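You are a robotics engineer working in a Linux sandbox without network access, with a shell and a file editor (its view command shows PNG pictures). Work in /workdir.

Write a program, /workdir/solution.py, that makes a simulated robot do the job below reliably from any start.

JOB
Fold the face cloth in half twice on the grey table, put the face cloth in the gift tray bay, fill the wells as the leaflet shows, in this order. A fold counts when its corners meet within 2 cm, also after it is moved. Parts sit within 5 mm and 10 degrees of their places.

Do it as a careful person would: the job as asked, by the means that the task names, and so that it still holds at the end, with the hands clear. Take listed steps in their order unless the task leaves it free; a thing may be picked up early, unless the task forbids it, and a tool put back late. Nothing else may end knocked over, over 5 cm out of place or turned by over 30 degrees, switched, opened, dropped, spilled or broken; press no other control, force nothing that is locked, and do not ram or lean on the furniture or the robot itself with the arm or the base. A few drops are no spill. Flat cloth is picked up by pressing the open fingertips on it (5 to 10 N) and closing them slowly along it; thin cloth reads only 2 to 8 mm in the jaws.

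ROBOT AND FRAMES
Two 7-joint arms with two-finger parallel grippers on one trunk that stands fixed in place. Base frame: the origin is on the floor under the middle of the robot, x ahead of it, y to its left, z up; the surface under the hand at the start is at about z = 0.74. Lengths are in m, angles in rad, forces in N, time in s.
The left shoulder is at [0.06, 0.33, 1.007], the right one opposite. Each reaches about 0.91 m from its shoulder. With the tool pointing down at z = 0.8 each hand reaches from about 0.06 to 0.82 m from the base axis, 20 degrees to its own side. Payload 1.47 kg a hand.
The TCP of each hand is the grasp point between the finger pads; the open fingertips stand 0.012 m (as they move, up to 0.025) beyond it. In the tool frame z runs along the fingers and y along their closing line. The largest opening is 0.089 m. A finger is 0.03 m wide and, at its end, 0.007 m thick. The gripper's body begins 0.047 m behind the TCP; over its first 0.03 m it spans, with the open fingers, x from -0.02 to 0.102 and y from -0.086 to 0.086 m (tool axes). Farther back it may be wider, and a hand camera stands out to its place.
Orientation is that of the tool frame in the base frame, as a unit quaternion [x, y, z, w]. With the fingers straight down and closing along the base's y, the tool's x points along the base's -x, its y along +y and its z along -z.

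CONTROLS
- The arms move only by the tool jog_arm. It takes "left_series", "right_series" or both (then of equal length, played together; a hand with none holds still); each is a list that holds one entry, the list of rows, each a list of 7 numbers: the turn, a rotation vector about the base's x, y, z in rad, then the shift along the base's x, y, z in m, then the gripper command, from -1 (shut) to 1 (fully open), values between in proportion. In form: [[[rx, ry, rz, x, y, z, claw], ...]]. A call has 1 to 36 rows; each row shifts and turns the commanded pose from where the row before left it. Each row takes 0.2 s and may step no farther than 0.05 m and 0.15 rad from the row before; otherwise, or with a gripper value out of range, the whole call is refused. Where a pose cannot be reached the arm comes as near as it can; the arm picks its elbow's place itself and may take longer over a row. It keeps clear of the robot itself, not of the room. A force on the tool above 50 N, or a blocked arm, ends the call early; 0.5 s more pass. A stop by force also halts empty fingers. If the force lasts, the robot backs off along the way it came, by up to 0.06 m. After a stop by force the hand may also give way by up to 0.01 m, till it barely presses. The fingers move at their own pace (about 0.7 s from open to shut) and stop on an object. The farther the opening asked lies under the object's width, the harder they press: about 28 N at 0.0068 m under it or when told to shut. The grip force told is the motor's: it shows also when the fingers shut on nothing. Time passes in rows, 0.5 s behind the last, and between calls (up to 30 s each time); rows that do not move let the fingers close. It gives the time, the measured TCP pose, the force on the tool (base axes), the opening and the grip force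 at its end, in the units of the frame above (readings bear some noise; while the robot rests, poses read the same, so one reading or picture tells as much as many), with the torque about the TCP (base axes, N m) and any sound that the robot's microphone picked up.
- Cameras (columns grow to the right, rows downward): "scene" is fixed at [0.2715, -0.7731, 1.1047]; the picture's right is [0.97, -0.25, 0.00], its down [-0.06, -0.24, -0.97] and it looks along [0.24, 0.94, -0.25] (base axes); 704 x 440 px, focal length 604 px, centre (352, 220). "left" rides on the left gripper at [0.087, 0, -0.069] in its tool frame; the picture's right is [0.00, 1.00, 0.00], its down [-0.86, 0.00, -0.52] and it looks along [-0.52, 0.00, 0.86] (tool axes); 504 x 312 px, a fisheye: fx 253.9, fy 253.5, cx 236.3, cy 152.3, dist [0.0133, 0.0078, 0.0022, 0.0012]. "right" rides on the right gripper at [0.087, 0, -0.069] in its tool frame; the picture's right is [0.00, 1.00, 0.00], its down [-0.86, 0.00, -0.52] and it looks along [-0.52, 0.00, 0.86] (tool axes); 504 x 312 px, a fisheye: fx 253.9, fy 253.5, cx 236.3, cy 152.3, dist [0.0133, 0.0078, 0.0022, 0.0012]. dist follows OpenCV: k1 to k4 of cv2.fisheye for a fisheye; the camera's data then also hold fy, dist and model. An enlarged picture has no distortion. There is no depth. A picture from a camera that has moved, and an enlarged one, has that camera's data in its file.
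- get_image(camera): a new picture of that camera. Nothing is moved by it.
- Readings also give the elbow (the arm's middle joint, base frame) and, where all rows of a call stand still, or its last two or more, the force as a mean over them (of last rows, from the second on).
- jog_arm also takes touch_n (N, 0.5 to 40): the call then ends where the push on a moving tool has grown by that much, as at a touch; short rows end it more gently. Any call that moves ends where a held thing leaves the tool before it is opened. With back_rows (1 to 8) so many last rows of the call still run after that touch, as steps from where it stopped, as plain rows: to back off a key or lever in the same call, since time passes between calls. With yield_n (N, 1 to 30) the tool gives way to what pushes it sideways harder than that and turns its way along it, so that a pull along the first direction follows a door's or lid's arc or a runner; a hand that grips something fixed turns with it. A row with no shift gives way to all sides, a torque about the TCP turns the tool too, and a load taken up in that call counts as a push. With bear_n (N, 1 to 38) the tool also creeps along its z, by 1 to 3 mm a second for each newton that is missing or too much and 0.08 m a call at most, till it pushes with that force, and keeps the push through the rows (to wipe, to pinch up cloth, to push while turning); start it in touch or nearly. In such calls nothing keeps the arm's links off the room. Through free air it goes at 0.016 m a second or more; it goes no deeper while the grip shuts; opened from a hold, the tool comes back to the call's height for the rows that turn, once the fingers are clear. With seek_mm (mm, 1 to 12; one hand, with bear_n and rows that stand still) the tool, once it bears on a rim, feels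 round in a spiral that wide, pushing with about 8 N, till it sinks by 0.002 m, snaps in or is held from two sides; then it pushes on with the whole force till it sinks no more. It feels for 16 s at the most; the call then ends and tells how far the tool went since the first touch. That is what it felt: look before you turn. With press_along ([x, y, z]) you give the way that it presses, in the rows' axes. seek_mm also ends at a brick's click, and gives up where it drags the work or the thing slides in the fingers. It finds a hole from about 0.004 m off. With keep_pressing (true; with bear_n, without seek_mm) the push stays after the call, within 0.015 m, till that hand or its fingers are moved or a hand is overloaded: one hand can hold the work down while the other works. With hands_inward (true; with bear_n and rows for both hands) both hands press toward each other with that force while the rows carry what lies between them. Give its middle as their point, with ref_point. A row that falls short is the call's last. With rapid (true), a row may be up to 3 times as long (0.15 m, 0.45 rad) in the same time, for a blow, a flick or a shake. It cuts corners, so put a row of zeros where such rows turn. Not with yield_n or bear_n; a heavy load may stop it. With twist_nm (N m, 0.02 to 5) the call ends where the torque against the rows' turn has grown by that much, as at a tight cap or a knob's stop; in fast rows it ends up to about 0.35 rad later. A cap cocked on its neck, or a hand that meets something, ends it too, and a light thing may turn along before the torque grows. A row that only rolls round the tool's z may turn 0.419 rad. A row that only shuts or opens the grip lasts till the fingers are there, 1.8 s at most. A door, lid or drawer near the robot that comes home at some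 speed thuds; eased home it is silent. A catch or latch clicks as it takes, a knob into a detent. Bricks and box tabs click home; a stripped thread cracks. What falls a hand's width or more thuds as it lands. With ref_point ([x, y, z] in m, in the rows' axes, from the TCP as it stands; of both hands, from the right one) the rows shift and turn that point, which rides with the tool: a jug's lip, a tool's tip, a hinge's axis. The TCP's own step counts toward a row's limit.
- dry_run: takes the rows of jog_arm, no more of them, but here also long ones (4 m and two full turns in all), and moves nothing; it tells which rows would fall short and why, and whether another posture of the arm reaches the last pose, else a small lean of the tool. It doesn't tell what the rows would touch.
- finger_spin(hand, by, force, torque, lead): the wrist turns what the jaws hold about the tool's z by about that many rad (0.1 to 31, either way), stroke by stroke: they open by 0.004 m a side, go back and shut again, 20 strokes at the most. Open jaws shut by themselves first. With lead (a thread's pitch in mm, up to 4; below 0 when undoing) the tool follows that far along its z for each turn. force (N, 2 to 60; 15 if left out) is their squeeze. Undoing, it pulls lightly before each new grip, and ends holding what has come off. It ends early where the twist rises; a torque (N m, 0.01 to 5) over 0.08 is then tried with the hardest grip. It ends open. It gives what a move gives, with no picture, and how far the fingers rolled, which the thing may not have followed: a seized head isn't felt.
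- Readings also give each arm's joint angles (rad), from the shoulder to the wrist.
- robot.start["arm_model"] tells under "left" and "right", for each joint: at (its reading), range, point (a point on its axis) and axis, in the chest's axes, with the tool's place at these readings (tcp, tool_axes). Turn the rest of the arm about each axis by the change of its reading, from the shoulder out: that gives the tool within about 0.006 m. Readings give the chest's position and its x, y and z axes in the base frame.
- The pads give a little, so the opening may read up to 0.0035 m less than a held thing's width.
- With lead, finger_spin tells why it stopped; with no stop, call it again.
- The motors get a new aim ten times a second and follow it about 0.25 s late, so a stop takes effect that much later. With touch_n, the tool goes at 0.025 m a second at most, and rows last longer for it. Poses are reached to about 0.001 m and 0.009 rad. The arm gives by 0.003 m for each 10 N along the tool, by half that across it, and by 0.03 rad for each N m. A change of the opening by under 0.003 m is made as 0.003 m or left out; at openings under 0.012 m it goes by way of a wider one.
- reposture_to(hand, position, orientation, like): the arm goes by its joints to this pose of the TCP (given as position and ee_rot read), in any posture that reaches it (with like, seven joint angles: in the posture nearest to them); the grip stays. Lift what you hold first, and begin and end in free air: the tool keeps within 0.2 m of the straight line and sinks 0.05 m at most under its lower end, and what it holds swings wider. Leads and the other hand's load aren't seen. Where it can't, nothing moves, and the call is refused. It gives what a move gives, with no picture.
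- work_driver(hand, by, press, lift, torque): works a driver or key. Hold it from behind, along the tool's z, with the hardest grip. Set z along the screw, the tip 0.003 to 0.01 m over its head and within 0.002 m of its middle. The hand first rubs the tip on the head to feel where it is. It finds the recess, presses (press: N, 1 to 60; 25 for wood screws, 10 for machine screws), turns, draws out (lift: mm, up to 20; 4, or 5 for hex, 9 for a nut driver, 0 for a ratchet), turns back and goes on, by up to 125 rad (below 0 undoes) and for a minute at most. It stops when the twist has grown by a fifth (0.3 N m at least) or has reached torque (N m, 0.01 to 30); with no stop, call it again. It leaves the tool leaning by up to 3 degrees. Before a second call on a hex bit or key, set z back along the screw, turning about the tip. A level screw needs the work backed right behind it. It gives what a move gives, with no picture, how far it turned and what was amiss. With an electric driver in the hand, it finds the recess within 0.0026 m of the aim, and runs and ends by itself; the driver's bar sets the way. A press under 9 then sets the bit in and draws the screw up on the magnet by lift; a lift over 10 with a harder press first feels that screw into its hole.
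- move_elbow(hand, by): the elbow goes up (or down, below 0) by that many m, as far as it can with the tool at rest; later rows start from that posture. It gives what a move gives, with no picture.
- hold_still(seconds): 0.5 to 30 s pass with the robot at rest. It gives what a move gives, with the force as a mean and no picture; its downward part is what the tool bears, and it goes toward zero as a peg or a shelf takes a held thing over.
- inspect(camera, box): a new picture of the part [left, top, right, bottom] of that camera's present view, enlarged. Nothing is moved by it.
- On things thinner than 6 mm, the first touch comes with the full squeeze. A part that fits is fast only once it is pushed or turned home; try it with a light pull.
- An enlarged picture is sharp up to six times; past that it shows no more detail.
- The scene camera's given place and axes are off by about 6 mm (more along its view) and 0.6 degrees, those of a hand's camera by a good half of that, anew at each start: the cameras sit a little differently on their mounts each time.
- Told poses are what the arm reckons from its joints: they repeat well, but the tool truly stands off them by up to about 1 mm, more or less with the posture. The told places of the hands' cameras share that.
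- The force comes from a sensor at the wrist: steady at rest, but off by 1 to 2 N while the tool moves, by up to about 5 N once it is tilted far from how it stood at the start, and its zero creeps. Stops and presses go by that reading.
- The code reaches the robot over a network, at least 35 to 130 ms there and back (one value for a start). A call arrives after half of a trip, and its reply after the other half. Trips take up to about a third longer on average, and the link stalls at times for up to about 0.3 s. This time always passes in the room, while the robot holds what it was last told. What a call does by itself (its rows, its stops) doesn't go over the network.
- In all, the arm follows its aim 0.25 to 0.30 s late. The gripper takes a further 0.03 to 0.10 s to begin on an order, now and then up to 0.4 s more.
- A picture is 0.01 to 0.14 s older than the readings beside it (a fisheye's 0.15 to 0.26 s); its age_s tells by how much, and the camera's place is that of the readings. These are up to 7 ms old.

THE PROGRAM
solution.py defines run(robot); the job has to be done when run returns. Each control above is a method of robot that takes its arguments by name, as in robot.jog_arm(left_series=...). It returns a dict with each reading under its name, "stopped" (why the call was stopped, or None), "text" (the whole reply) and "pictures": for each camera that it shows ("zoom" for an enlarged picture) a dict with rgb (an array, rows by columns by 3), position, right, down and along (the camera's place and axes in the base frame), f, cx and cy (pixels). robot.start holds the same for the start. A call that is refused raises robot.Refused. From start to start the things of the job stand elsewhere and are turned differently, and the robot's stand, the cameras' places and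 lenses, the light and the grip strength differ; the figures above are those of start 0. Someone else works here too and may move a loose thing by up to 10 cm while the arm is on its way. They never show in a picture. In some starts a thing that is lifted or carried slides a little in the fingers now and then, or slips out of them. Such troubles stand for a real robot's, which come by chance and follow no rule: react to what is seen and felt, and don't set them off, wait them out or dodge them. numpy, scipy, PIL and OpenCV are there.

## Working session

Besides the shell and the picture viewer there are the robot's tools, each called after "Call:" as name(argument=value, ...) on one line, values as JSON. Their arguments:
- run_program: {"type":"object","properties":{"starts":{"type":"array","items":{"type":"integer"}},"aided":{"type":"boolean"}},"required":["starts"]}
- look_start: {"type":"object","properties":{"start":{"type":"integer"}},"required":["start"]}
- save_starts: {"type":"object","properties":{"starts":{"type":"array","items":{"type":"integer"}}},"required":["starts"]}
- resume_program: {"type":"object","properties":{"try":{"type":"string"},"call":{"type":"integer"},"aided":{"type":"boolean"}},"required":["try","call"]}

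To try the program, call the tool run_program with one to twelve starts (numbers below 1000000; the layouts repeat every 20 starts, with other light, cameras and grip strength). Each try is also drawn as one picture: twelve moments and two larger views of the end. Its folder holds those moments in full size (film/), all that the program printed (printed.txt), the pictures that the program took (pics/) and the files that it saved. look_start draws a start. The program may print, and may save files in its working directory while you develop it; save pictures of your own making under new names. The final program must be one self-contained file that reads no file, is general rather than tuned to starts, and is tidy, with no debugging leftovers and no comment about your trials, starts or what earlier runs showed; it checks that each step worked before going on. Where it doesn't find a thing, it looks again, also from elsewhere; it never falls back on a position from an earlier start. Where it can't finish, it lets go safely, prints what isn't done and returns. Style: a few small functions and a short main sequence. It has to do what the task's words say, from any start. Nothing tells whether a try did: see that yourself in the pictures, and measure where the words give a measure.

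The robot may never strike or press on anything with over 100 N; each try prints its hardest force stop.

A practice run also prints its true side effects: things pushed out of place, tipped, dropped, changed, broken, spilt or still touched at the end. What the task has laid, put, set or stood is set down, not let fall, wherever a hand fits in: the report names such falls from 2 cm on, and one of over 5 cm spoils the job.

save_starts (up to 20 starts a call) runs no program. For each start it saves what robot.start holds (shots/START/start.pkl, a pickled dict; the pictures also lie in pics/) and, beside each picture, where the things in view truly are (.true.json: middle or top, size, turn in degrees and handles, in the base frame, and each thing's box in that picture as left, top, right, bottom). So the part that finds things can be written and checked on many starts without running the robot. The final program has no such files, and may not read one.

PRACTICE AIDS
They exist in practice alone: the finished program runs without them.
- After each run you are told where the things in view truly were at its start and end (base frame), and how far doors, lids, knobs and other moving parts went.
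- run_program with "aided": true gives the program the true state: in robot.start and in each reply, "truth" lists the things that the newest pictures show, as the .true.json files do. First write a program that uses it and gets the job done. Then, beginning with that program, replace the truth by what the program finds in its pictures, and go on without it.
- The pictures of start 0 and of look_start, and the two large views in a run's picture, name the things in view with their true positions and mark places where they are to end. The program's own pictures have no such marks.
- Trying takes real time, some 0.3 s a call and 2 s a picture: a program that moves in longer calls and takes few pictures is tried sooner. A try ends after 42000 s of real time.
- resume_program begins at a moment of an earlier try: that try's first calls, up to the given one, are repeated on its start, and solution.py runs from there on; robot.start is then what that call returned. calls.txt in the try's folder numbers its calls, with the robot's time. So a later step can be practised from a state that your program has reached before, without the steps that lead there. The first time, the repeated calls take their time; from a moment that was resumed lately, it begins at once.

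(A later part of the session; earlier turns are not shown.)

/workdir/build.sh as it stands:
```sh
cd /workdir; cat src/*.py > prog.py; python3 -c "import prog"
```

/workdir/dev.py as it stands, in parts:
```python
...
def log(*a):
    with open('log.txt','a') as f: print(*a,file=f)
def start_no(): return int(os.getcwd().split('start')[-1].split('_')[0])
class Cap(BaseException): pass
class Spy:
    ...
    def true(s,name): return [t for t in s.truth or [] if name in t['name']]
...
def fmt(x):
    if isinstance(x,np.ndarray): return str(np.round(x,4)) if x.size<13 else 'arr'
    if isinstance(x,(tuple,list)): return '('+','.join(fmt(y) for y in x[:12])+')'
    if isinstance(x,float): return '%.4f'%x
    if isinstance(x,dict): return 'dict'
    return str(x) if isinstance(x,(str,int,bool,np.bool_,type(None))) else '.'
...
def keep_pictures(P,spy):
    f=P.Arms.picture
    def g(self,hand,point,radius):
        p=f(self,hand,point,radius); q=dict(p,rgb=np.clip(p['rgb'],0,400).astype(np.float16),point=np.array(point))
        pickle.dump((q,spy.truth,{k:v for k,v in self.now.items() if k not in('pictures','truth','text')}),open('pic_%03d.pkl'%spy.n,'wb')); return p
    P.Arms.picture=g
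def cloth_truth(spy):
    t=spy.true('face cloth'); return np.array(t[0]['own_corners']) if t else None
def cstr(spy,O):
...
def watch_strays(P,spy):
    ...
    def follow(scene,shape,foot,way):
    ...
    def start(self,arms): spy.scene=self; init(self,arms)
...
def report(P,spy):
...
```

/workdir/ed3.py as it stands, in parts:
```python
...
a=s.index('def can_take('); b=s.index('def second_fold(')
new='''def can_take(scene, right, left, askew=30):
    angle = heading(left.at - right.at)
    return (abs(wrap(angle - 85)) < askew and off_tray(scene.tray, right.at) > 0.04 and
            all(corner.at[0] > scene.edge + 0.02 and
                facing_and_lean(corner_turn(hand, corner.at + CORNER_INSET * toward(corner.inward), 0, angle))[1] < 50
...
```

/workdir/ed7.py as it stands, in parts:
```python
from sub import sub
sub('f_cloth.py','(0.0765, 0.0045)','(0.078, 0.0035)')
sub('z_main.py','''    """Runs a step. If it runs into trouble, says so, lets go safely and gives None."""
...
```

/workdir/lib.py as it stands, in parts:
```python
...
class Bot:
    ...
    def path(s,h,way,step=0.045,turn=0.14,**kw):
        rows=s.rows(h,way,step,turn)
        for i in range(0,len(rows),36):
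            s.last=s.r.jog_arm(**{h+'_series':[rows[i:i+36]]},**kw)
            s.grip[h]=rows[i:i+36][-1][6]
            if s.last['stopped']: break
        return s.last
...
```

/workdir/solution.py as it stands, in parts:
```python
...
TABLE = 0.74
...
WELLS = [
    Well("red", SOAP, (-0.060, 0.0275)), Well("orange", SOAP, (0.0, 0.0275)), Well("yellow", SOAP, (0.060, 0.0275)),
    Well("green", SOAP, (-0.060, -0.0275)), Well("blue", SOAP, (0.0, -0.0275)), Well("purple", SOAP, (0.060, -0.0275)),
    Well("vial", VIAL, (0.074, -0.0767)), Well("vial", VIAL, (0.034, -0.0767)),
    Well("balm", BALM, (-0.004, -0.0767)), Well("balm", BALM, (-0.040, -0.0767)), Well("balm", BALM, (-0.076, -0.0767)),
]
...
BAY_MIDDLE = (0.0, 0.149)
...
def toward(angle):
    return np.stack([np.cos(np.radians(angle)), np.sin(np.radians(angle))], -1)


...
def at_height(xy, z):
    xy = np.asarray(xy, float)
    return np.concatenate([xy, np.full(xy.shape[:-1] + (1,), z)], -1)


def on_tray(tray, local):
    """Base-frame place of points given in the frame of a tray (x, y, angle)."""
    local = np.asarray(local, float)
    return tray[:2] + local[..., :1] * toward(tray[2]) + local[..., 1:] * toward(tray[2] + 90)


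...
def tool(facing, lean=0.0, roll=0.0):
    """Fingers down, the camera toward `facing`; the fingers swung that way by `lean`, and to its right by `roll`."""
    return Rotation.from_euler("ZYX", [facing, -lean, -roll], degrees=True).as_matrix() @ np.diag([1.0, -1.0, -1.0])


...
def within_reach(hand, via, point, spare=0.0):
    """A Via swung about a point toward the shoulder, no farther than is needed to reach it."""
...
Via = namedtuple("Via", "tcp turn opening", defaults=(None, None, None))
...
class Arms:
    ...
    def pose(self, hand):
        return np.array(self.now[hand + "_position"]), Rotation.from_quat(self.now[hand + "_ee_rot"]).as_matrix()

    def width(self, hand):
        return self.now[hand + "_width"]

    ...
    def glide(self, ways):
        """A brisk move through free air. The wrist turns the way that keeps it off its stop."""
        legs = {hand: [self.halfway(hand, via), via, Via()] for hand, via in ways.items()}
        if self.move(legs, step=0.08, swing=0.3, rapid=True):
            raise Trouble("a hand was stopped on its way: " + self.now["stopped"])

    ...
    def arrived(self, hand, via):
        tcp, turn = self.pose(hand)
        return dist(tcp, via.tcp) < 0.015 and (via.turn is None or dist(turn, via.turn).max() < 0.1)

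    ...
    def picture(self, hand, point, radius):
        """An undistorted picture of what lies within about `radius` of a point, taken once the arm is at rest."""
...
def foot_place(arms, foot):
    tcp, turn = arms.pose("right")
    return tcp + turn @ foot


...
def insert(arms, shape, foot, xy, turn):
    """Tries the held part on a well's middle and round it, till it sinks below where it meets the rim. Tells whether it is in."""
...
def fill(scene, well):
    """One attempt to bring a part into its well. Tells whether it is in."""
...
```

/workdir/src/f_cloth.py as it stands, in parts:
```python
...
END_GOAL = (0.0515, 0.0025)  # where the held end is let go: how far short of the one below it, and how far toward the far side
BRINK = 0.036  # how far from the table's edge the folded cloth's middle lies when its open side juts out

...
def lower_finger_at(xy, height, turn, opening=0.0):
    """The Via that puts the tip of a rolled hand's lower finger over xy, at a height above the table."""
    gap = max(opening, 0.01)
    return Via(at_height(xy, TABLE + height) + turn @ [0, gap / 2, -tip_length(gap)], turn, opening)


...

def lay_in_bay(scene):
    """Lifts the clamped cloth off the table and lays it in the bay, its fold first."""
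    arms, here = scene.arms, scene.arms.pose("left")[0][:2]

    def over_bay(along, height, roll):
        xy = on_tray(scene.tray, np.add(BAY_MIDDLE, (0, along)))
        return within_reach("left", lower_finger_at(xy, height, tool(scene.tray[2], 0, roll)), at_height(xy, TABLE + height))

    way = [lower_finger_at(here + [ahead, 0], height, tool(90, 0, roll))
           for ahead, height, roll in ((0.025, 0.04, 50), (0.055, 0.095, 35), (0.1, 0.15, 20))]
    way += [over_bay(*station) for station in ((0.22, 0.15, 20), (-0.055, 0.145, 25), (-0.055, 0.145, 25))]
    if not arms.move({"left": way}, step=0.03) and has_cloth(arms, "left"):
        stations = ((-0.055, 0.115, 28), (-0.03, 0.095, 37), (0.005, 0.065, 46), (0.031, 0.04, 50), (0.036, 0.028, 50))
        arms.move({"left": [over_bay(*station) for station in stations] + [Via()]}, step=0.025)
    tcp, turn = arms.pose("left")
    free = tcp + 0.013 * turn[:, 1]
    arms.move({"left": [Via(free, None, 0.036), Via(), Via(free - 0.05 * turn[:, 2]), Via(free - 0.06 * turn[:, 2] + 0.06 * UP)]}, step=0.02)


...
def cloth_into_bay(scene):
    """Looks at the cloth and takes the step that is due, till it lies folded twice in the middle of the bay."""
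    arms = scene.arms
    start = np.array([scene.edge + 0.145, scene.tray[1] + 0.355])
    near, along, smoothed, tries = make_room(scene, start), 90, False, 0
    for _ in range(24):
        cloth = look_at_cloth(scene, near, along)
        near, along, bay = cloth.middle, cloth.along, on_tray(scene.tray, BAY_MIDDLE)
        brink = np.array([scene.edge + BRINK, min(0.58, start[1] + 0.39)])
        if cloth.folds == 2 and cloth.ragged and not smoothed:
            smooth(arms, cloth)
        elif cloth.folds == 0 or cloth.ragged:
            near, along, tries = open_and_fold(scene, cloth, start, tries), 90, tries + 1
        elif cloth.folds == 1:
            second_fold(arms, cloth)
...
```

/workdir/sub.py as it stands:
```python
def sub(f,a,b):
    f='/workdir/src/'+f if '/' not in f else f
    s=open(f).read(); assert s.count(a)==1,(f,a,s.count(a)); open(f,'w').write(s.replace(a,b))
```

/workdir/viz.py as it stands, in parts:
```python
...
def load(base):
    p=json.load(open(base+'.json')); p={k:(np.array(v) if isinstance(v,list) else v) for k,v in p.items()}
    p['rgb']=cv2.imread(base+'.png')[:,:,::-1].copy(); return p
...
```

```bash
cd /workdir && for r in 021 022 027 029 030 033 038 041 042; do echo $r $(ls runs/${r}_*/sc_*.jpg 2>/dev/null | wc -l) $(ls runs/${r}_*/pic_*.pkl 2>/dev/null | wc -l); done; python - <<'E'
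import json,glob
for s in list(range(0,6))+list(range(300,312)):
    for f in glob.glob(f'shots/{s}/pics/*scene.json'):
        j=json.load(open(f)); print(s,{k:j[k] for k in j if k in('position','along','f')})
E
cat src/a_head.py | sed -n 1,156p | cut -c1-200; cat src/b_arms.py | cut -c1-200; nproc; df -h . | tail -1
```

```text
021 55 231
022 0 301
027 0 0
029 0 0
030 0 0
033 0 0
038 0 0
041 0 0
042 0 0
0 {'position': [0.2715, -0.7731, 1.1047], 'along': [0.2379, 0.9393, -0.2473], 'f': 604.4}
1 {'position': [0.0012, 0.9091, 1.3267], 'along': [0.4833, -0.6945, -0.5329], 'f': 441.7}
2 {'position': [0.1371, -0.7024, 1.2368], 'along': [0.5035, 0.7694, -0.393], 'f': 524.1}
3 {'position': [-0.1254, 1.1989, 1.1006], 'along': [0.5771, -0.7707, -0.2699], 'f': 604.4}
4 {'position': [0.1689, -0.782, 1.3705], 'along': [0.4627, 0.6759, -0.5737], 'f': 575.9}
5 {'position': [0.0532, -0.5665, 1.137], 'along': [0.6496, 0.6997, -0.2976], 'f': 565.4}
300 {'position': [-0.0771, -0.9366, 1.3981], 'along': [0.5701, 0.7114, -0.4111], 'f': 604.4}
301 {'position': [-0.0374, -1.0051, 1.1601], 'along': [0.62, 0.749, -0.2337], 'f': 604.4}
302 {'position': [0.2663, 1.3203, 1.0812], 'along': [0.2171, -0.9429, -0.2525], 'f': 604.4}
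303 {'position': [0.0147, 1.2593, 1.2736], 'along': [0.3864, -0.8095, -0.4421], 'f': 522.8}
304 {'position': [0.0554, 1.0632, 1.3238], 'along': [0.27, -0.8143, -0.5138], 'f': 480.1}
305 {'position': [0.3084, 1.3085, 1.242], 'along': [0.2217, -0.8808, -0.4184], 'f': 521.2}
306 {'position': [0.2003, 1.2596, 1.2194], 'along': [0.3165, -0.8577, -0.4053], 'f': 518.6}
307 {'position': [0.0298, 1.1841, 1.2287], 'along': [0.3589, -0.8388, -0.4094], 'f': 520.8}
308 {'position': [-0.1098, 0.9586, 1.3678], 'along': [0.5478, -0.66, -0.5141], 'f': 502.4}
309 {'position': [0.3365, -1.1317, 1.439], 'along': [0.1134, 0.895, -0.4315], 'f': 604.4}
310 {'position': [0.0488, 1.132, 1.3222], 'along': [0.3399, -0.7989, -0.4963], 'f': 490.5}
311 {'position': [0.2518, 1.2098, 1.3736], 'along': [0.1561, -0.843, -0.5148], 'f': 497.6}
"""Folds the face cloth twice, lays it in the gift tray's bay and fills the wells.

Lengths are in m and angles in degrees, in the base frame. Everything is found with the hand cameras.
"""
from collections import namedtuple
from contextlib import suppress
from itertools import permutations, product

import cv2
import numpy as np
from scipy.ndimage import gaussian_filter1d, maximum_filter1d
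from scipy.optimize import least_squares
from scipy.spatial import KDTree
from scipy.spatial.transform import Rotation

MM = 0.001
TABLE = 0.74
UP = np.array([0.0, 0.0, 1.0])
OPEN = 0.0888
SHOULDER = {"left": np.array([0.06, 0.33, 1.007]), "right": np.array([0.06, -0.33, 1.007])}

Shape = namedtuple("Shape", "width height top")  # top: the radius of the circle that its top shows
SOAP, VIAL, BALM = Shape(0.038, 0.025, 0.0178), Shape(0.025, 0.068, 0.0085), Shape(0.018, 0.064, 0.009)
SOAP_HUES = {"red": -5, "orange": 16, "yellow": 50, "green": 130, "blue": 221, "purple": 257}

# The tray's frame lies amid the six large wells, with y toward the bay. The wells are in the leaflet's order.
Well = namedtuple("Well", "kind shape at")
WELLS = [
    Well("red", SOAP, (-0.060, 0.0275)), Well("orange", SOAP, (0.0, 0.0275)), Well("yellow", SOAP, (0.060, 0.0275)),
    Well("green", SOAP, (-0.060, -0.0275)), Well("blue", SOAP, (0.0, -0.0275)), Well("purple", SOAP, (0.060, -0.0275)),
    Well("vial", VIAL, (0.074, -0.0767)), Well("vial", VIAL, (0.034, -0.0767)),
    Well("balm", BALM, (-0.004, -0.0767)), Well("balm", BALM, (-0.040, -0.0767)), Well("balm", BALM, (-0.076, -0.0767)),
]
SHAPES = {well.kind: well.shape for well in WELLS}
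TRAY_MIDDLE, TRAY_HALF = (0.0, 0.0715), (0.1, 0.175)
BAY_MIDDLE = (0.0, 0.149)
FLOOR, FOAM, WALL = TABLE + 0.004, TABLE + 0.016, TABLE + 0.024


class Trouble(Exception):
    """A step cannot be done."""


# ---------------------------------------------------------------- geometry

def unit(v):
    return v / np.linalg.norm(v, axis=-1, keepdims=True)


def dist(a, b):
    return np.linalg.norm(np.subtract(a, b), axis=-1)


def heading(v):
    return np.degrees(np.arctan2(v[1], v[0]))


def toward(angle):
    return np.stack([np.cos(np.radians(angle)), np.sin(np.radians(angle))], -1)


def wrap(angle):
    return (angle + 180) % 360 - 180


def cross(a, b):
    return a[..., 0] * b[..., 1] - a[..., 1] * b[..., 0]


def at_height(xy, z):
    xy = np.asarray(xy, float)
    return np.concatenate([xy, np.full(xy.shape[:-1] + (1,), z)], -1)


def on_tray(tray, local):
    """Base-frame place of points given in the frame of a tray (x, y, angle)."""
    local = np.asarray(local, float)
    return tray[:2] + local[..., :1] * toward(tray[2]) + local[..., 1:] * toward(tray[2] + 90)


def off_tray(tray, xy):
    """How far points lie outside the tray; below 0 inside it."""
    d = xy - on_tray(tray, TRAY_MIDDLE)
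    return np.maximum(abs(d @ toward(tray[2])) - TRAY_HALF[0], abs(d @ toward(tray[2] + 90)) - TRAY_HALF[1])


def rims(radius, length, axis=UP):
    """Points on the two ends of a cylinder, from its middle."""
    ring = Rotation.align_vectors(axis, UP)[0].apply(at_height(radius * toward(np.arange(0, 360, 30.0)), 0))
    return np.r_[ring - length / 2 * axis, ring + length / 2 * axis]


def tool(facing, lean=0.0, roll=0.0):
    """Fingers down, the camera toward `facing`; the fingers swung that way by `lean`, and to its right by `roll`."""
    return Rotation.from_euler("ZYX", [facing, -lean, -roll], degrees=True).as_matrix() @ np.diag([1.0, -1.0, -1.0])


def facing_and_lean(turn):
    return np.array([wrap(heading(-turn[:2, 1]) - 90), np.degrees(np.arctan2(turn[2, 0], -turn[2, 2]))])


def tip_length(opening):
    """How far the fingertips stand beyond the TCP: they swing on links as the jaws move."""
    return np.sqrt(0.055 ** 2 - (opening / 2 - 0.0089) ** 2) - 0.030


def tips_at(xy, z, turn, opening=0.01):
    """The TCP that puts the middle of the fingertips over xy and their lowest edge at height z."""
    return at_height(xy, z + 0.015 * abs(turn[2, 0])) - turn[:, 2] * tip_length(opening)


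def in_reach(hand, tcp, turn, spare=0.0):
    wrist = tcp - 0.247 * turn[:, 2] - SHOULDER[hand]
    along = wrist @ turn[:, 2]
    return np.hypot(along, np.linalg.norm(wrist - along * turn[:, 2]) - 0.076) < 0.617 - spare


def in_range(xy):
    """Whether the right hand, which moves the parts, can work at a place without lying down on the table."""
    return dist(xy[:2], SHOULDER["right"][:2]) < 0.89


def least_lean(hand, xy, z, facing):
    """The least lean with which the fingertips reach a place, or 90."""
    for lean in range(75):
        turn = tool(facing, lean)
        if in_reach(hand, tips_at(xy, z, turn), turn):
            return lean
    return 90


def fingers_at(xy, height, turn, opening=None):
    """The Via that puts the lowest edge of the fingertips over xy, at a height above the table."""
    low_edge = 0.012 * unit(turn[:2, 0]) * (turn[2, 0] > 0.15)
    return Via(tips_at(xy + low_edge, TABLE + height, turn, opening or 0.01), turn, opening)


def reaching(hand, xy, height, facing, lean=0):
    """A turn of the hand, leaning at least by `lean`, in which it reaches a place."""
    return tool(facing, max(lean, least_lean(hand, xy + 0.012 * toward(facing), TABLE + height, facing)))


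def outward(hand, xy):
    return heading(xy[:2] - SHOULDER[hand][:2])


def within_reach(hand, via, point, spare=0.0):
    """A Via swung about a point toward the shoulder, no farther than is needed to reach it."""
    for angle in np.radians(np.arange(0, 50, 2)):
        swing = Rotation.from_rotvec(angle * at_height(toward(outward(hand, point) - 90), 0)).as_matrix()
        swung = Via(point + swing @ (via.tcp - point), swing @ via.turn, via.opening)
        if in_reach(hand, swung.tcp, swung.turn, spare):
            break
    return swung


# ---------------------------------------------------------------- arms and cameras

# A point of a hand's way; what is None stays as it is.
Via = namedtuple("Via", "tcp turn opening", defaults=(None, None, None))
REST = {"left": Via((0.36, 0.46, 1.05), tool(10, 10)), "right": Via((0.45, -0.43, 1.1), tool(-10, 10))}
MIDDLE_FACING = {"left": -60, "right": 50}
SWING_HEIGHT, SWING_REACH = TABLE + 0.29, 0.55  # a change of posture swings the hand about: keep it high and near the shoulder


class Arms:
    def __init__(self, robot):
        self.robot, self.now = robot, robot.start
        self.asked = {hand: min(self.width(hand), OPEN) for hand in SHOULDER}
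        self.mount = {hand: np.zeros(6) for hand in SHOULDER}
        self.lens = {}
        for hand in SHOULDER:
            picture, (tcp, turn) = robot.start["pictures"][hand], self.pose(hand)
            self.lens[hand] = dict(picture, position=(np.array(picture["position"]) - tcp) @ turn,
                                   axes=turn.T @ camera_axes(picture), cast=colour_cast(picture["rgb"]))

    def pose(self, hand):
        return np.array(self.now[hand + "_position"]), Rotation.from_quat(self.now[hand + "_ee_rot"]).as_matrix()

    def width(self, hand):
        return self.now[hand + "_width"]

    def move(self, ways, step=0.045, swing=0.14, **options):
        """Takes each hand along its list of Vias, together. Tells whether the call was stopped."""
        state = {hand: Via(*self.pose(hand), self.asked[hand]) for hand in ways}
        rows = {hand: [] for hand in ways}
        for vias in zip(*ways.values()):
            legs = {}
            for hand, via in zip(ways, vias):
                old = state[hand]
                new = state[hand] = Via(*(o if n is None else n for o, n in zip(old, via)))
                legs[hand] = np.r_[Rotation.from_matrix(new.turn @ old.turn.T).as_rotvec(), np.subtract(new.tcp, old.tcp)]
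            count = 1 + int(max(max(dist(leg[:3], 0) / swing, dist(leg[3:], 0) / step) for leg in legs.values()))
            for hand, leg in legs.items():
                rows[hand] += [[*leg / count, state[hand].opening / OPEN * 2 - 1]] * count
        for first in range(0, len(rows[hand]), 36):
            series = {hand + "_series": [np.array(rows[hand][first:first + 36]).tolist()] for hand in ways}
            self.now = self.robot.jog_arm(**series, **options)
            if self.now["stopped"]:
                break
        self.asked.update({hand: state[hand].opening for hand in ways})
        return bool(self.now["stopped"])

    def glide(self, ways):
        """A brisk move through free air. The wrist turns the way that keeps it off its stop."""
        legs = {hand: [self.halfway(hand, via), via, Via()] for hand, via in ways.items()}
        if self.move(legs, step=0.08, swing=0.3, rapid=True):
            raise Trouble("a hand was stopped on its way: " + self.now["stopped"])

    def halfway(self, hand, via):
        tcp, turn = self.pose(hand)
        goal = Via(*(o if n is None else n for o, n in zip((tcp, turn, None), via)))
        facings, leans = np.transpose([facing_and_lean(turn), facing_and_lean(goal.turn)])
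        facings = wrap(facings - MIDDLE_FACING[hand]) + MIDDLE_FACING[hand]
        return Via((tcp + goal.tcp) / 2, tool(facings.mean(), leans.mean()), via.opening)

    def arrived(self, hand, via):
        tcp, turn = self.pose(hand)
        return dist(tcp, via.tcp) < 0.015 and (via.turn is None or dist(turn, via.turn).max() < 0.1)

    def wound_up(self, hand):
        """Whether the shoulder is about to run into its stop as the arm reaches out."""
        swivel, lift = self.now[hand + "_joint angles"][:2]
        return lift < 0 and abs(swivel) > 2.6

    def approach(self, ways):
        """Brings hands to their Vias; an arm that gets stuck goes on in another posture. Tells whether they got there."""
        self.glide(ways)
        for hand, via in ways.items():
            if self.wound_up(hand) or not self.arrived(hand, via):
                self.reposture(hand, via)
                self.glide({hand: via})
        return all(self.arrived(hand, via) for hand, via in ways.items())

    def travel(self, **ways):
        if not self.approach(ways):
            raise Trouble("a hand cannot reach its place")

    def reposture(self, hand, via):
        """Backs off and goes toward a Via, or else to rest, in the posture from which the arm stretches out freely."""
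        (tcp, turn), side = self.pose(hand), np.sign(SHOULDER[hand][1])
        back, out = unit(SHOULDER[hand] + UP - tcp), (via.tcp - SHOULDER[hand])[:2]
        self.glide({hand: Via(tcp + back * max(0.08, (SWING_HEIGHT - tcp[2]) / back[2]))})
        xy = SHOULDER[hand][:2] + unit(out) * min(dist(out, 0), SWING_REACH)
        high = Via(at_height(xy, max(via.tcp[2], SWING_HEIGHT)), turn if via.turn is None else via.turn)
        for goal in (within_reach(hand, high, high.tcp, 0.02), REST[hand]):
            with suppress(self.robot.Refused):
                self.now = self.robot.reposture_to(hand=hand, position=list(goal.tcp), like=[-side, 0.5, side, 2, 0, 1, 0],
                                                   orientation=Rotation.from_matrix(goal.turn).as_quat().tolist())
                return

    def picture(self, hand, point, radius):
        """An undistorted picture of what lies within about `radius` of a point, taken once the arm is at rest."""
        self.now = self.robot.hold_still(seconds=0.5)
        (tcp, turn), lens = self.pose(hand), self.lens[hand]
        ray = ((point - tcp) @ turn - lens["position"]) @ lens["axes"]
        middle = np.array([lens["cx"], lens["cy"]]) + lens["f"] * np.arccos(unit(ray)[2]) * unit(ray[:2])
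        half = lens["f"] * np.arctan(radius / dist(ray, 0))
        size = np.array(lens["rgb"].shape[1::-1])
        box = np.r_[np.clip(middle - half, 0, size - 40), np.clip(middle + half, 40, size)]
        picture = self.robot.inspect(camera=hand, box=[int(v) for v in box])["pictures"]["zoom"]
        picture = dict(picture, hand=hand, axes=camera_axes(picture), body=turn @ lens["axes"],
                       rgb=without_cast(picture["rgb"], lens["cast"]))
        return without_fingers(remounted(picture, self.mount[hand]), tcp, turn, self.width(hand))

    def look(self, hand, point, facing, distance, radius, lean=22, slant=0, aside=0):
        """A picture of a point. The line of sight is `slant` off straight down toward `facing`, and `aside` to its right."""
        turn, camera = tool(facing, lean), point - distance * tool(facing, slant, aside)[:, 2]
        self.approach({hand: within_reach(hand, Via(camera - turn @ self.lens[hand]["position"], turn), point, 0.012)})
        return self.picture(hand, point, radius)


2
/dev/vda        252G   15G   67G  18% /
```

```bash
cd /workdir && for s in 252 253 274 255 256 257 259 260 261 264 270 258; do echo $s $(wc -l < runs/048_start$s/calls.txt) $(tail -1 runs/048_start$s/calls.txt | cut -c1-60); done; sed -n 1,12p runs/048_start252/calls.txt | cut -c1-200; cat runs/042_start200/solution.py | head -80 | cut -c1-220
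```

```text
252 369 369 531.3 s jog_arm
253 334 334 518.5 s jog_arm
274 546 546 781.2 s jog_arm
255 324 324 478.8 s jog_arm
256 329 329 495.5 s jog_arm
257 335 335 488.7 s jog_arm
259 1794 1794 2241.4 s jog_arm
260 345 345 496.1 s jog_arm
261 336 336 506.5 s jog_arm
264 343 343 545.9 s jog_arm
270 382 382 574.0 s jog_arm
258 1117 1117 1905.1 s jog_arm
1 3.3 s jog_arm
2 6.5 s jog_arm
3 7.5 s hold_still
4 7.6 s inspect
5 9.9 s jog_arm
6 10.9 s hold_still
7 10.9 s inspect
8 13.8 s jog_arm
9 14.8 s hold_still
10 14.8 s inspect
11 16.8 s jog_arm
12 17.9 s hold_stillcat: runs/042_start200/solution.py: No such file or directory
```

```bash
cd /workdir && python - <<'E'
import cv2,numpy as np,glob
ims=[]
for s in (300,301,309,302,305,311):
    f=glob.glob(f'shots/{s}/pics/*scene.png')[0]; im=cv2.imread(f); im=cv2.resize(im,(620,388)); cv2.putText(im,str(s),(5,20),0,.7,(0,0,255),2); ims.append(im)
cv2.imwrite('v/a.png',np.vstack([np.hstack(ims[:3]),np.hstack(ims[3:])]))
E
python - <<'E'
import pickle,json,glob
j=json.load(open(glob.glob('/workdir/shots/300/pics/*scene.true.json')[0]))
t=j if isinstance(j,list) else j.get('things',j)
for x in t: print({k:x[k] for k in x if k in('name','centre','top','size')})
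E
```

```text
{'name': 'face cloth', 'centre': [0.56, 0.334, 0.76]}
{'name': 'grey table', 'top': [0.709, 0.311, 0.74], 'size': [0.97, 0.74]}
{'name': 'gift tray bay', 'top': [0.626, 0.09, 0.744], 'size': [0.186, 0.192]}
{'name': 'yellow guest soap', 'centre': [0.447, 0.114, 0.752], 'size': [0.038, 0.038, 0.025]}
{'name': 'orange guest soap', 'centre': [0.39, 0.038, 0.752], 'size': [0.038, 0.038, 0.025]}
{'name': 'red guest soap', 'centre': [0.371, 0.165, 0.752], 'size': [0.038, 0.038, 0.025]}
{'name': 'purple guest soap', 'centre': [0.429, -0.128, 0.752], 'size': [0.038, 0.038, 0.025]}
{'name': 'blue guest soap', 'centre': [0.405, -0.046, 0.752], 'size': [0.038, 0.038, 0.025]}
{'name': 'green guest soap', 'centre': [0.49, -0.047, 0.752], 'size': [0.038, 0.038, 0.025]}
{'name': 'bath oil vial', 'centre': [0.432, 0.182, 0.774], 'size': [0.025, 0.025, 0.068]}
{'name': 'bath oil vial', 'centre': [0.367, -0.132, 0.774], 'size': [0.025, 0.025, 0.068]}
{'name': 'lip balm stick', 'centre': [0.492, 0.181, 0.772], 'size': [0.018, 0.018, 0.064]}
{'name': 'lip balm stick', 'centre': [0.473, 0.042, 0.772], 'size': [0.018, 0.018, 0.064]}
{'name': 'lip balm stick', 'centre': [0.347, -0.022, 0.772], 'size': [0.018, 0.018, 0.064]}
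{'name': 'yellow soap strip', 'centre': [0.599, -0.236, 0.747], 'size': [0.095, 0.013, 0.015]}
{'name': 'gift tray', 'centre': [0.626, 0.013, 0.752], 'size': [0.35, 0.2, 0.024]}
```

View /workdir/v/a.png

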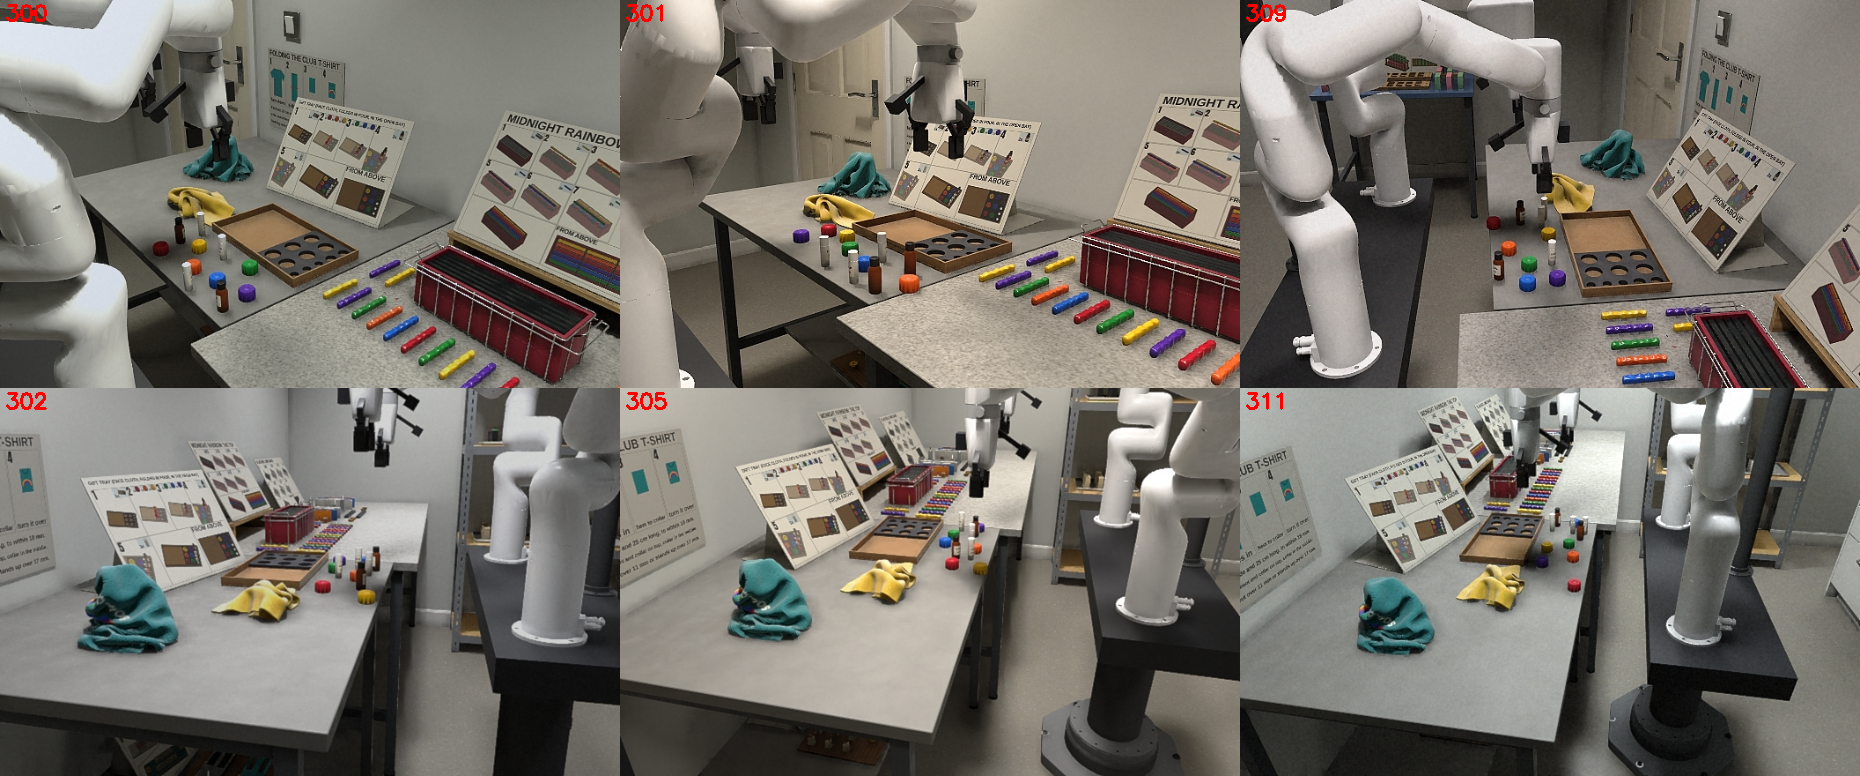

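```bash
cd /workdir && python - <<'E'
from sub import sub
sub('f_cloth.py','''BRINK = 0.036  #''','''CLOTH_PATIENCE = 900  # s; after that the wells are filled, whether the cloth lies in the bay or not
BRINK = 0.036  #''')
sub('f_cloth.py','''    for _ in range(24):
        cloth = look_at_cloth''','''    while arms.now["time"] < CLOTH_PATIENCE:
        cloth = look_at_cloth''')
sub('f_cloth.py','''def lay_in_bay(scene):''','''def lay_in_bay(scene, roll=50):''')
sub('f_cloth.py','''    def over_bay(along, height, roll):
        xy = on_tray(scene.tray, np.add(BAY_MIDDLE, (0, along)))
        return within_reach("left", lower_finger_at(xy, height, tool(scene.tray[2], 0, roll)), at_height(xy, TABLE + height))

    way = [lower_finger_at(here + [ahead, 0], height, tool(90, 0, roll))
           for ahead, height, roll in''','''    def over_bay(along, height, most):
        xy, turn = on_tray(scene.tray, np.add(BAY_MIDDLE, (0, along))), tool(scene.tray[2], 0, min(roll, most))
        return within_reach("left", lower_finger_at(xy, height, turn), at_height(xy, TABLE + height))

    way = [lower_finger_at(here + [ahead, 0], height, tool(90, 0, angle))
           for ahead, height, angle in''')
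E
sh build.sh
cat > dev049.py <<'E'
import sys,time,functools
sys.path.insert(0,'/workdir')
import numpy as np, prog as P, dev
from dev import log
ROLL={258:35,317:20,270:20,253:20,301:35,304:20,309:35,311:20,259:35,300:20,312:35,315:35}
def run(robot):
    t0=time.time(); s=dev.start_no(); spy=dev.Spy(robot); spy.cap=2400
    dev.keep_pictures(P,spy); dev.watch_strays(P,spy)
    O=spy.O=np.array([t for t in spy.start['truth'] if t['name']=='grey table'][0]['top'][:2])
    mv=P.Arms.move
    def move(self,*a,**k):
        if time.time()-t0>4500 and spy.cap<1e8: raise dev.Cap()
        return mv(self,*a,**k)
    P.Arms.move=move
    lk=P.look_at_cloth
    def look(scene,*a):
        c=lk(scene,*a); log('LOOK',spy.n,'t%.0f'%spy.t,'folds',c.folds,'len %.1f w %.1f along %.1f'%(c.length*1000,c.width*1000,c.along),dev.cstr(spy,O),np.round(dev.cloth_truth(spy),4).tolist() if c.folds==2 and dev.cloth_truth(spy) is not None else ''); return c
    P.look_at_cloth=look
    take=P.take_open_side
    def take_open_side(scene,sq):
        arms=scene.arms; corner=P.at_height(sq.middle+P.toward(sq.along)*sq.length/2+P.toward(sq.along-90)*sq.width/2,P.TABLE+.01)
        try:
            for d,lean,slant in((.15,-10,-50),(.17,-22,-62),(.19,-35,-75)):
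                turn=P.tool(90,lean); cam=corner-d*P.tool(90,slant)[:,2]; via=P.Via(cam-turn@arms.lens['left']['position'],turn)
                if lean==-10: arms.glide({'left':via._replace(tcp=via.tcp+[0,0,.08])})
                arms.glide({'left':via}); ok=arms.arrived('left',via)
                arms.picture('left',corner,.045); log('CU',spy.n,slant,ok,dev.fmt(corner),np.round(arms.now['left_joint angles'],2).tolist())
            arms.glide({'left':P.Via(arms.pose('left')[0]+[0,-.03,.1],P.tool(90,0))})
        except P.Trouble as e: log('CU trouble',e)
        r=take(scene,sq); log('TAKE',spy.n,r,'w%.1f'%(arms.width('left')*1000)); return r
    P.take_open_side=take_open_side
    lay=P.lay_in_bay
    P.lay_in_bay=lambda scene:(log('LAY',spy.n,ROLL[s]),lay(scene,ROLL[s]))
    rng=np.random.default_rng(s); todo=set([6+rng.integers(2),*6+rng.choice(5,4,False)]); fill,follow=P.fill,P.follow; on=[False]
    @functools.wraps(fill)
    def f(scene,well):
        i=P.WELLS.index(well); on[0]=i in todo; todo.discard(i)
        try: return fill(scene,well)
        finally: on[0]=False
    def g(scene,shape,foot,way):
        if not on[0]: return follow(scene,shape,foot,way)
        on[0]=False; k=int(rng.integers(2 if rng.random()<.3 else int(.55*len(way)),len(way)+1)); gap=shape.width+.014
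        if k>=len(way)-1: way=way+[way[-1]._replace(tcp=way[-1].tcp+P.at_height(.011*P.toward(rng.uniform(0,360)),0)),P.Via(opening=gap),P.Via()]
        else: way=way[:k]+[way[k]._replace(opening=gap),*way[k+1:k+3]]
        scene.arms.move({'right':way},step=.03); scene.lost=P.foot_place(scene.arms,foot)[:2]; log('DROP',spy.n,'t%.0f'%spy.t,k,dev.fmt(P.foot_place(scene.arms,foot))); return False
    P.fill,P.follow=f,g
    try: P.run(spy)
    except dev.Cap: log('CAP t=%.0f'%spy.t)
    spy.cap=1e9
    try: dev.report(P,spy)
    except Exception as e: log('report',e)
    log('REAL %.0f'%(time.time()-t0))
E
cp dev049.py solution.py; python -c "import solution"; sed -n '/^class Scene/,$p' src/d_scene.py | cut -c1-180
```

```text
class Scene:
    """What is known of the table: tray, front edge, cloth, standing and fallen parts, filled wells, and where a part was lost."""

    def __init__(self, arms):
        self.arms, self.filled, self.fallen, self.cloth = arms, [], [], np.zeros((1, 2))
        arms.travel(left=REST["left"]._replace(opening=OPEN), right=Via(arms.pose("right")[0] + 0.03 * UP, None, OPEN))
        self.tray = search_tray(arms)
        pictures = self.overview()
        wells = at_height(on_tray(self.tray, (0, -0.02)), FOAM)
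        close = [arms.look("right", wells, facing, CLOSE, 0.13) for facing in (90, 0, -90)]
        arms.travel(right=REST["right"])
        between = at_height(self.tray[:2] + [-0.08, 0.1], FOAM)
        pictures += [arms.look("left", between, facing, 0.42, 0.28, 35, 15) for facing in (-90, -10)]
        close += [arms.look("left", wells, facing, CLOSE, 0.13) for facing in (-70, 0)]
        arms.travel(left=REST["left"])
        self.tray = calibrate(arms, pictures + close, self.tray)
        pictures = [remounted(picture, arms.mount[picture["hand"]]) for picture in pictures]
        self.front = self.lost = self.tray[:2] + [-0.13, 0.17]
        self.note_parts(pictures)
        self.edge = front_edge(pictures, self.tray, min([part.at[0] for part in self.parts] + [self.tray[0] - 0.2]))

    def overview(self):
        """Three pictures of the table before the tray, from different sides."""
        views = (((-0.17, 0.20), 0, 22, 5), ((-0.17, 0.08), 170, 8, -20), ((-0.16, 0.02), 80, 22, 5))
        return [self.arms.look("right", at_height(self.tray[:2] + shift, TABLE), facing, 0.4, 0.28, lean, slant)
                for shift, facing, lean, slant in views]

    def all_round(self, xy):
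        """Three slanting pictures of a place. Near the robot the hand keeps to the side."""
        facing = outward("right", xy) if xy[0] > 0.5 else 75
        return [self.arms.look("right", at_height(xy, FOAM), facing, 0.28, 0.13, slant + 17, slant, aside)
                for slant, aside in ((-10, -24), (24, 0), (-10, 24))]

    def facing(self):
        """How the hand faces at the wells: across the tray, away from the robot."""
        return (self.tray[2] + 90) % 180 - 90

    def missing(self):
        """The kinds of the parts that neither stand on the table nor sit in their wells."""
        kinds = [well.kind for well in WELLS if well not in self.filled]
        for part in self.parts:
            kinds.remove(part.kind)
        return kinds

    def note_parts(self, pictures):
        self.parts = []
        for part in find_parts(pictures, grid(self.front, (0.2, 0.38))):
            if part.kind in self.missing() and off_tray(self.tray, part.at) > 0:
                self.parts.append(part)

    def note_tray(self):
        self.arms.asked["right"] = OPEN
        picture = self.arms.look("right", at_height(self.tray[:2], FOAM), 0, 0.36, 0.24, 26, 5)
        tray = find_tray(picture, self.tray, 0.12, self.filled)
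        self.tray = search_tray(self.arms, self.filled) if tray is None else tray

    def note_wells(self):
        """Sees which wells hold their part. One that is not known to be seated is tried with the fingertips."""
        middle = on_tray(self.tray, (0, -0.03))
        parts = find_parts(self.all_round(middle), grid(middle, 0.13), 0.3, FLOOR)
        seen = [well for well in WELLS if any(p.kind == well.kind and dist(p.at, on_tray(self.tray, well.at)) < 0.008 for p in parts)]
        self.filled = [well for well in seen if well in self.filled or press_home(self, well)]
        self.arms.asked["right"] = OPEN

    def note_cloth(self, outline):
        middle = outline.mean(0)
        self.cloth = np.vstack([middle + scale * (outline[::20] - middle) for scale in (0.85, 0.5, 0.15)])

    def standing(self):
        """Place, radius and top of each part, loose or in its well."""
        parts = [(p.at, SHAPES[p.kind], TABLE) for p in self.parts]
        parts += [(on_tray(self.tray, well.at), well.shape, FLOOR) for well in self.filled]
        return [(at, shape.width / 2, ground + shape.height) for at, shape, ground in parts]

    def off_cloth(self, xy):
        return KDTree(self.cloth).query(xy)[0] - 0.015

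    def obstacles(self, xy):
        """For each thing on the table, how far the places lie beside it, and the height of its top."""
        off = off_tray(self.tray, xy)
        things = [(off, FOAM), (np.maximum(off, -off - 0.004), WALL), (self.off_cloth(xy), TABLE + 0.04)]
        things += [(dist(xy, stray.middle[:2]) - 0.035, stray.middle[2] + 0.03) for stray in self.fallen]
        return things + [(dist(xy, at) - radius, top) for at, radius, top in self.standing()]

    def room(self, points):
        """The least gap between a set of points in space and the things on the table."""
        gaps = [np.maximum(beside, points[..., 2] - top) for beside, top in self.obstacles(points[..., :2])]
        return np.min(gaps, 0).min(-1)
```

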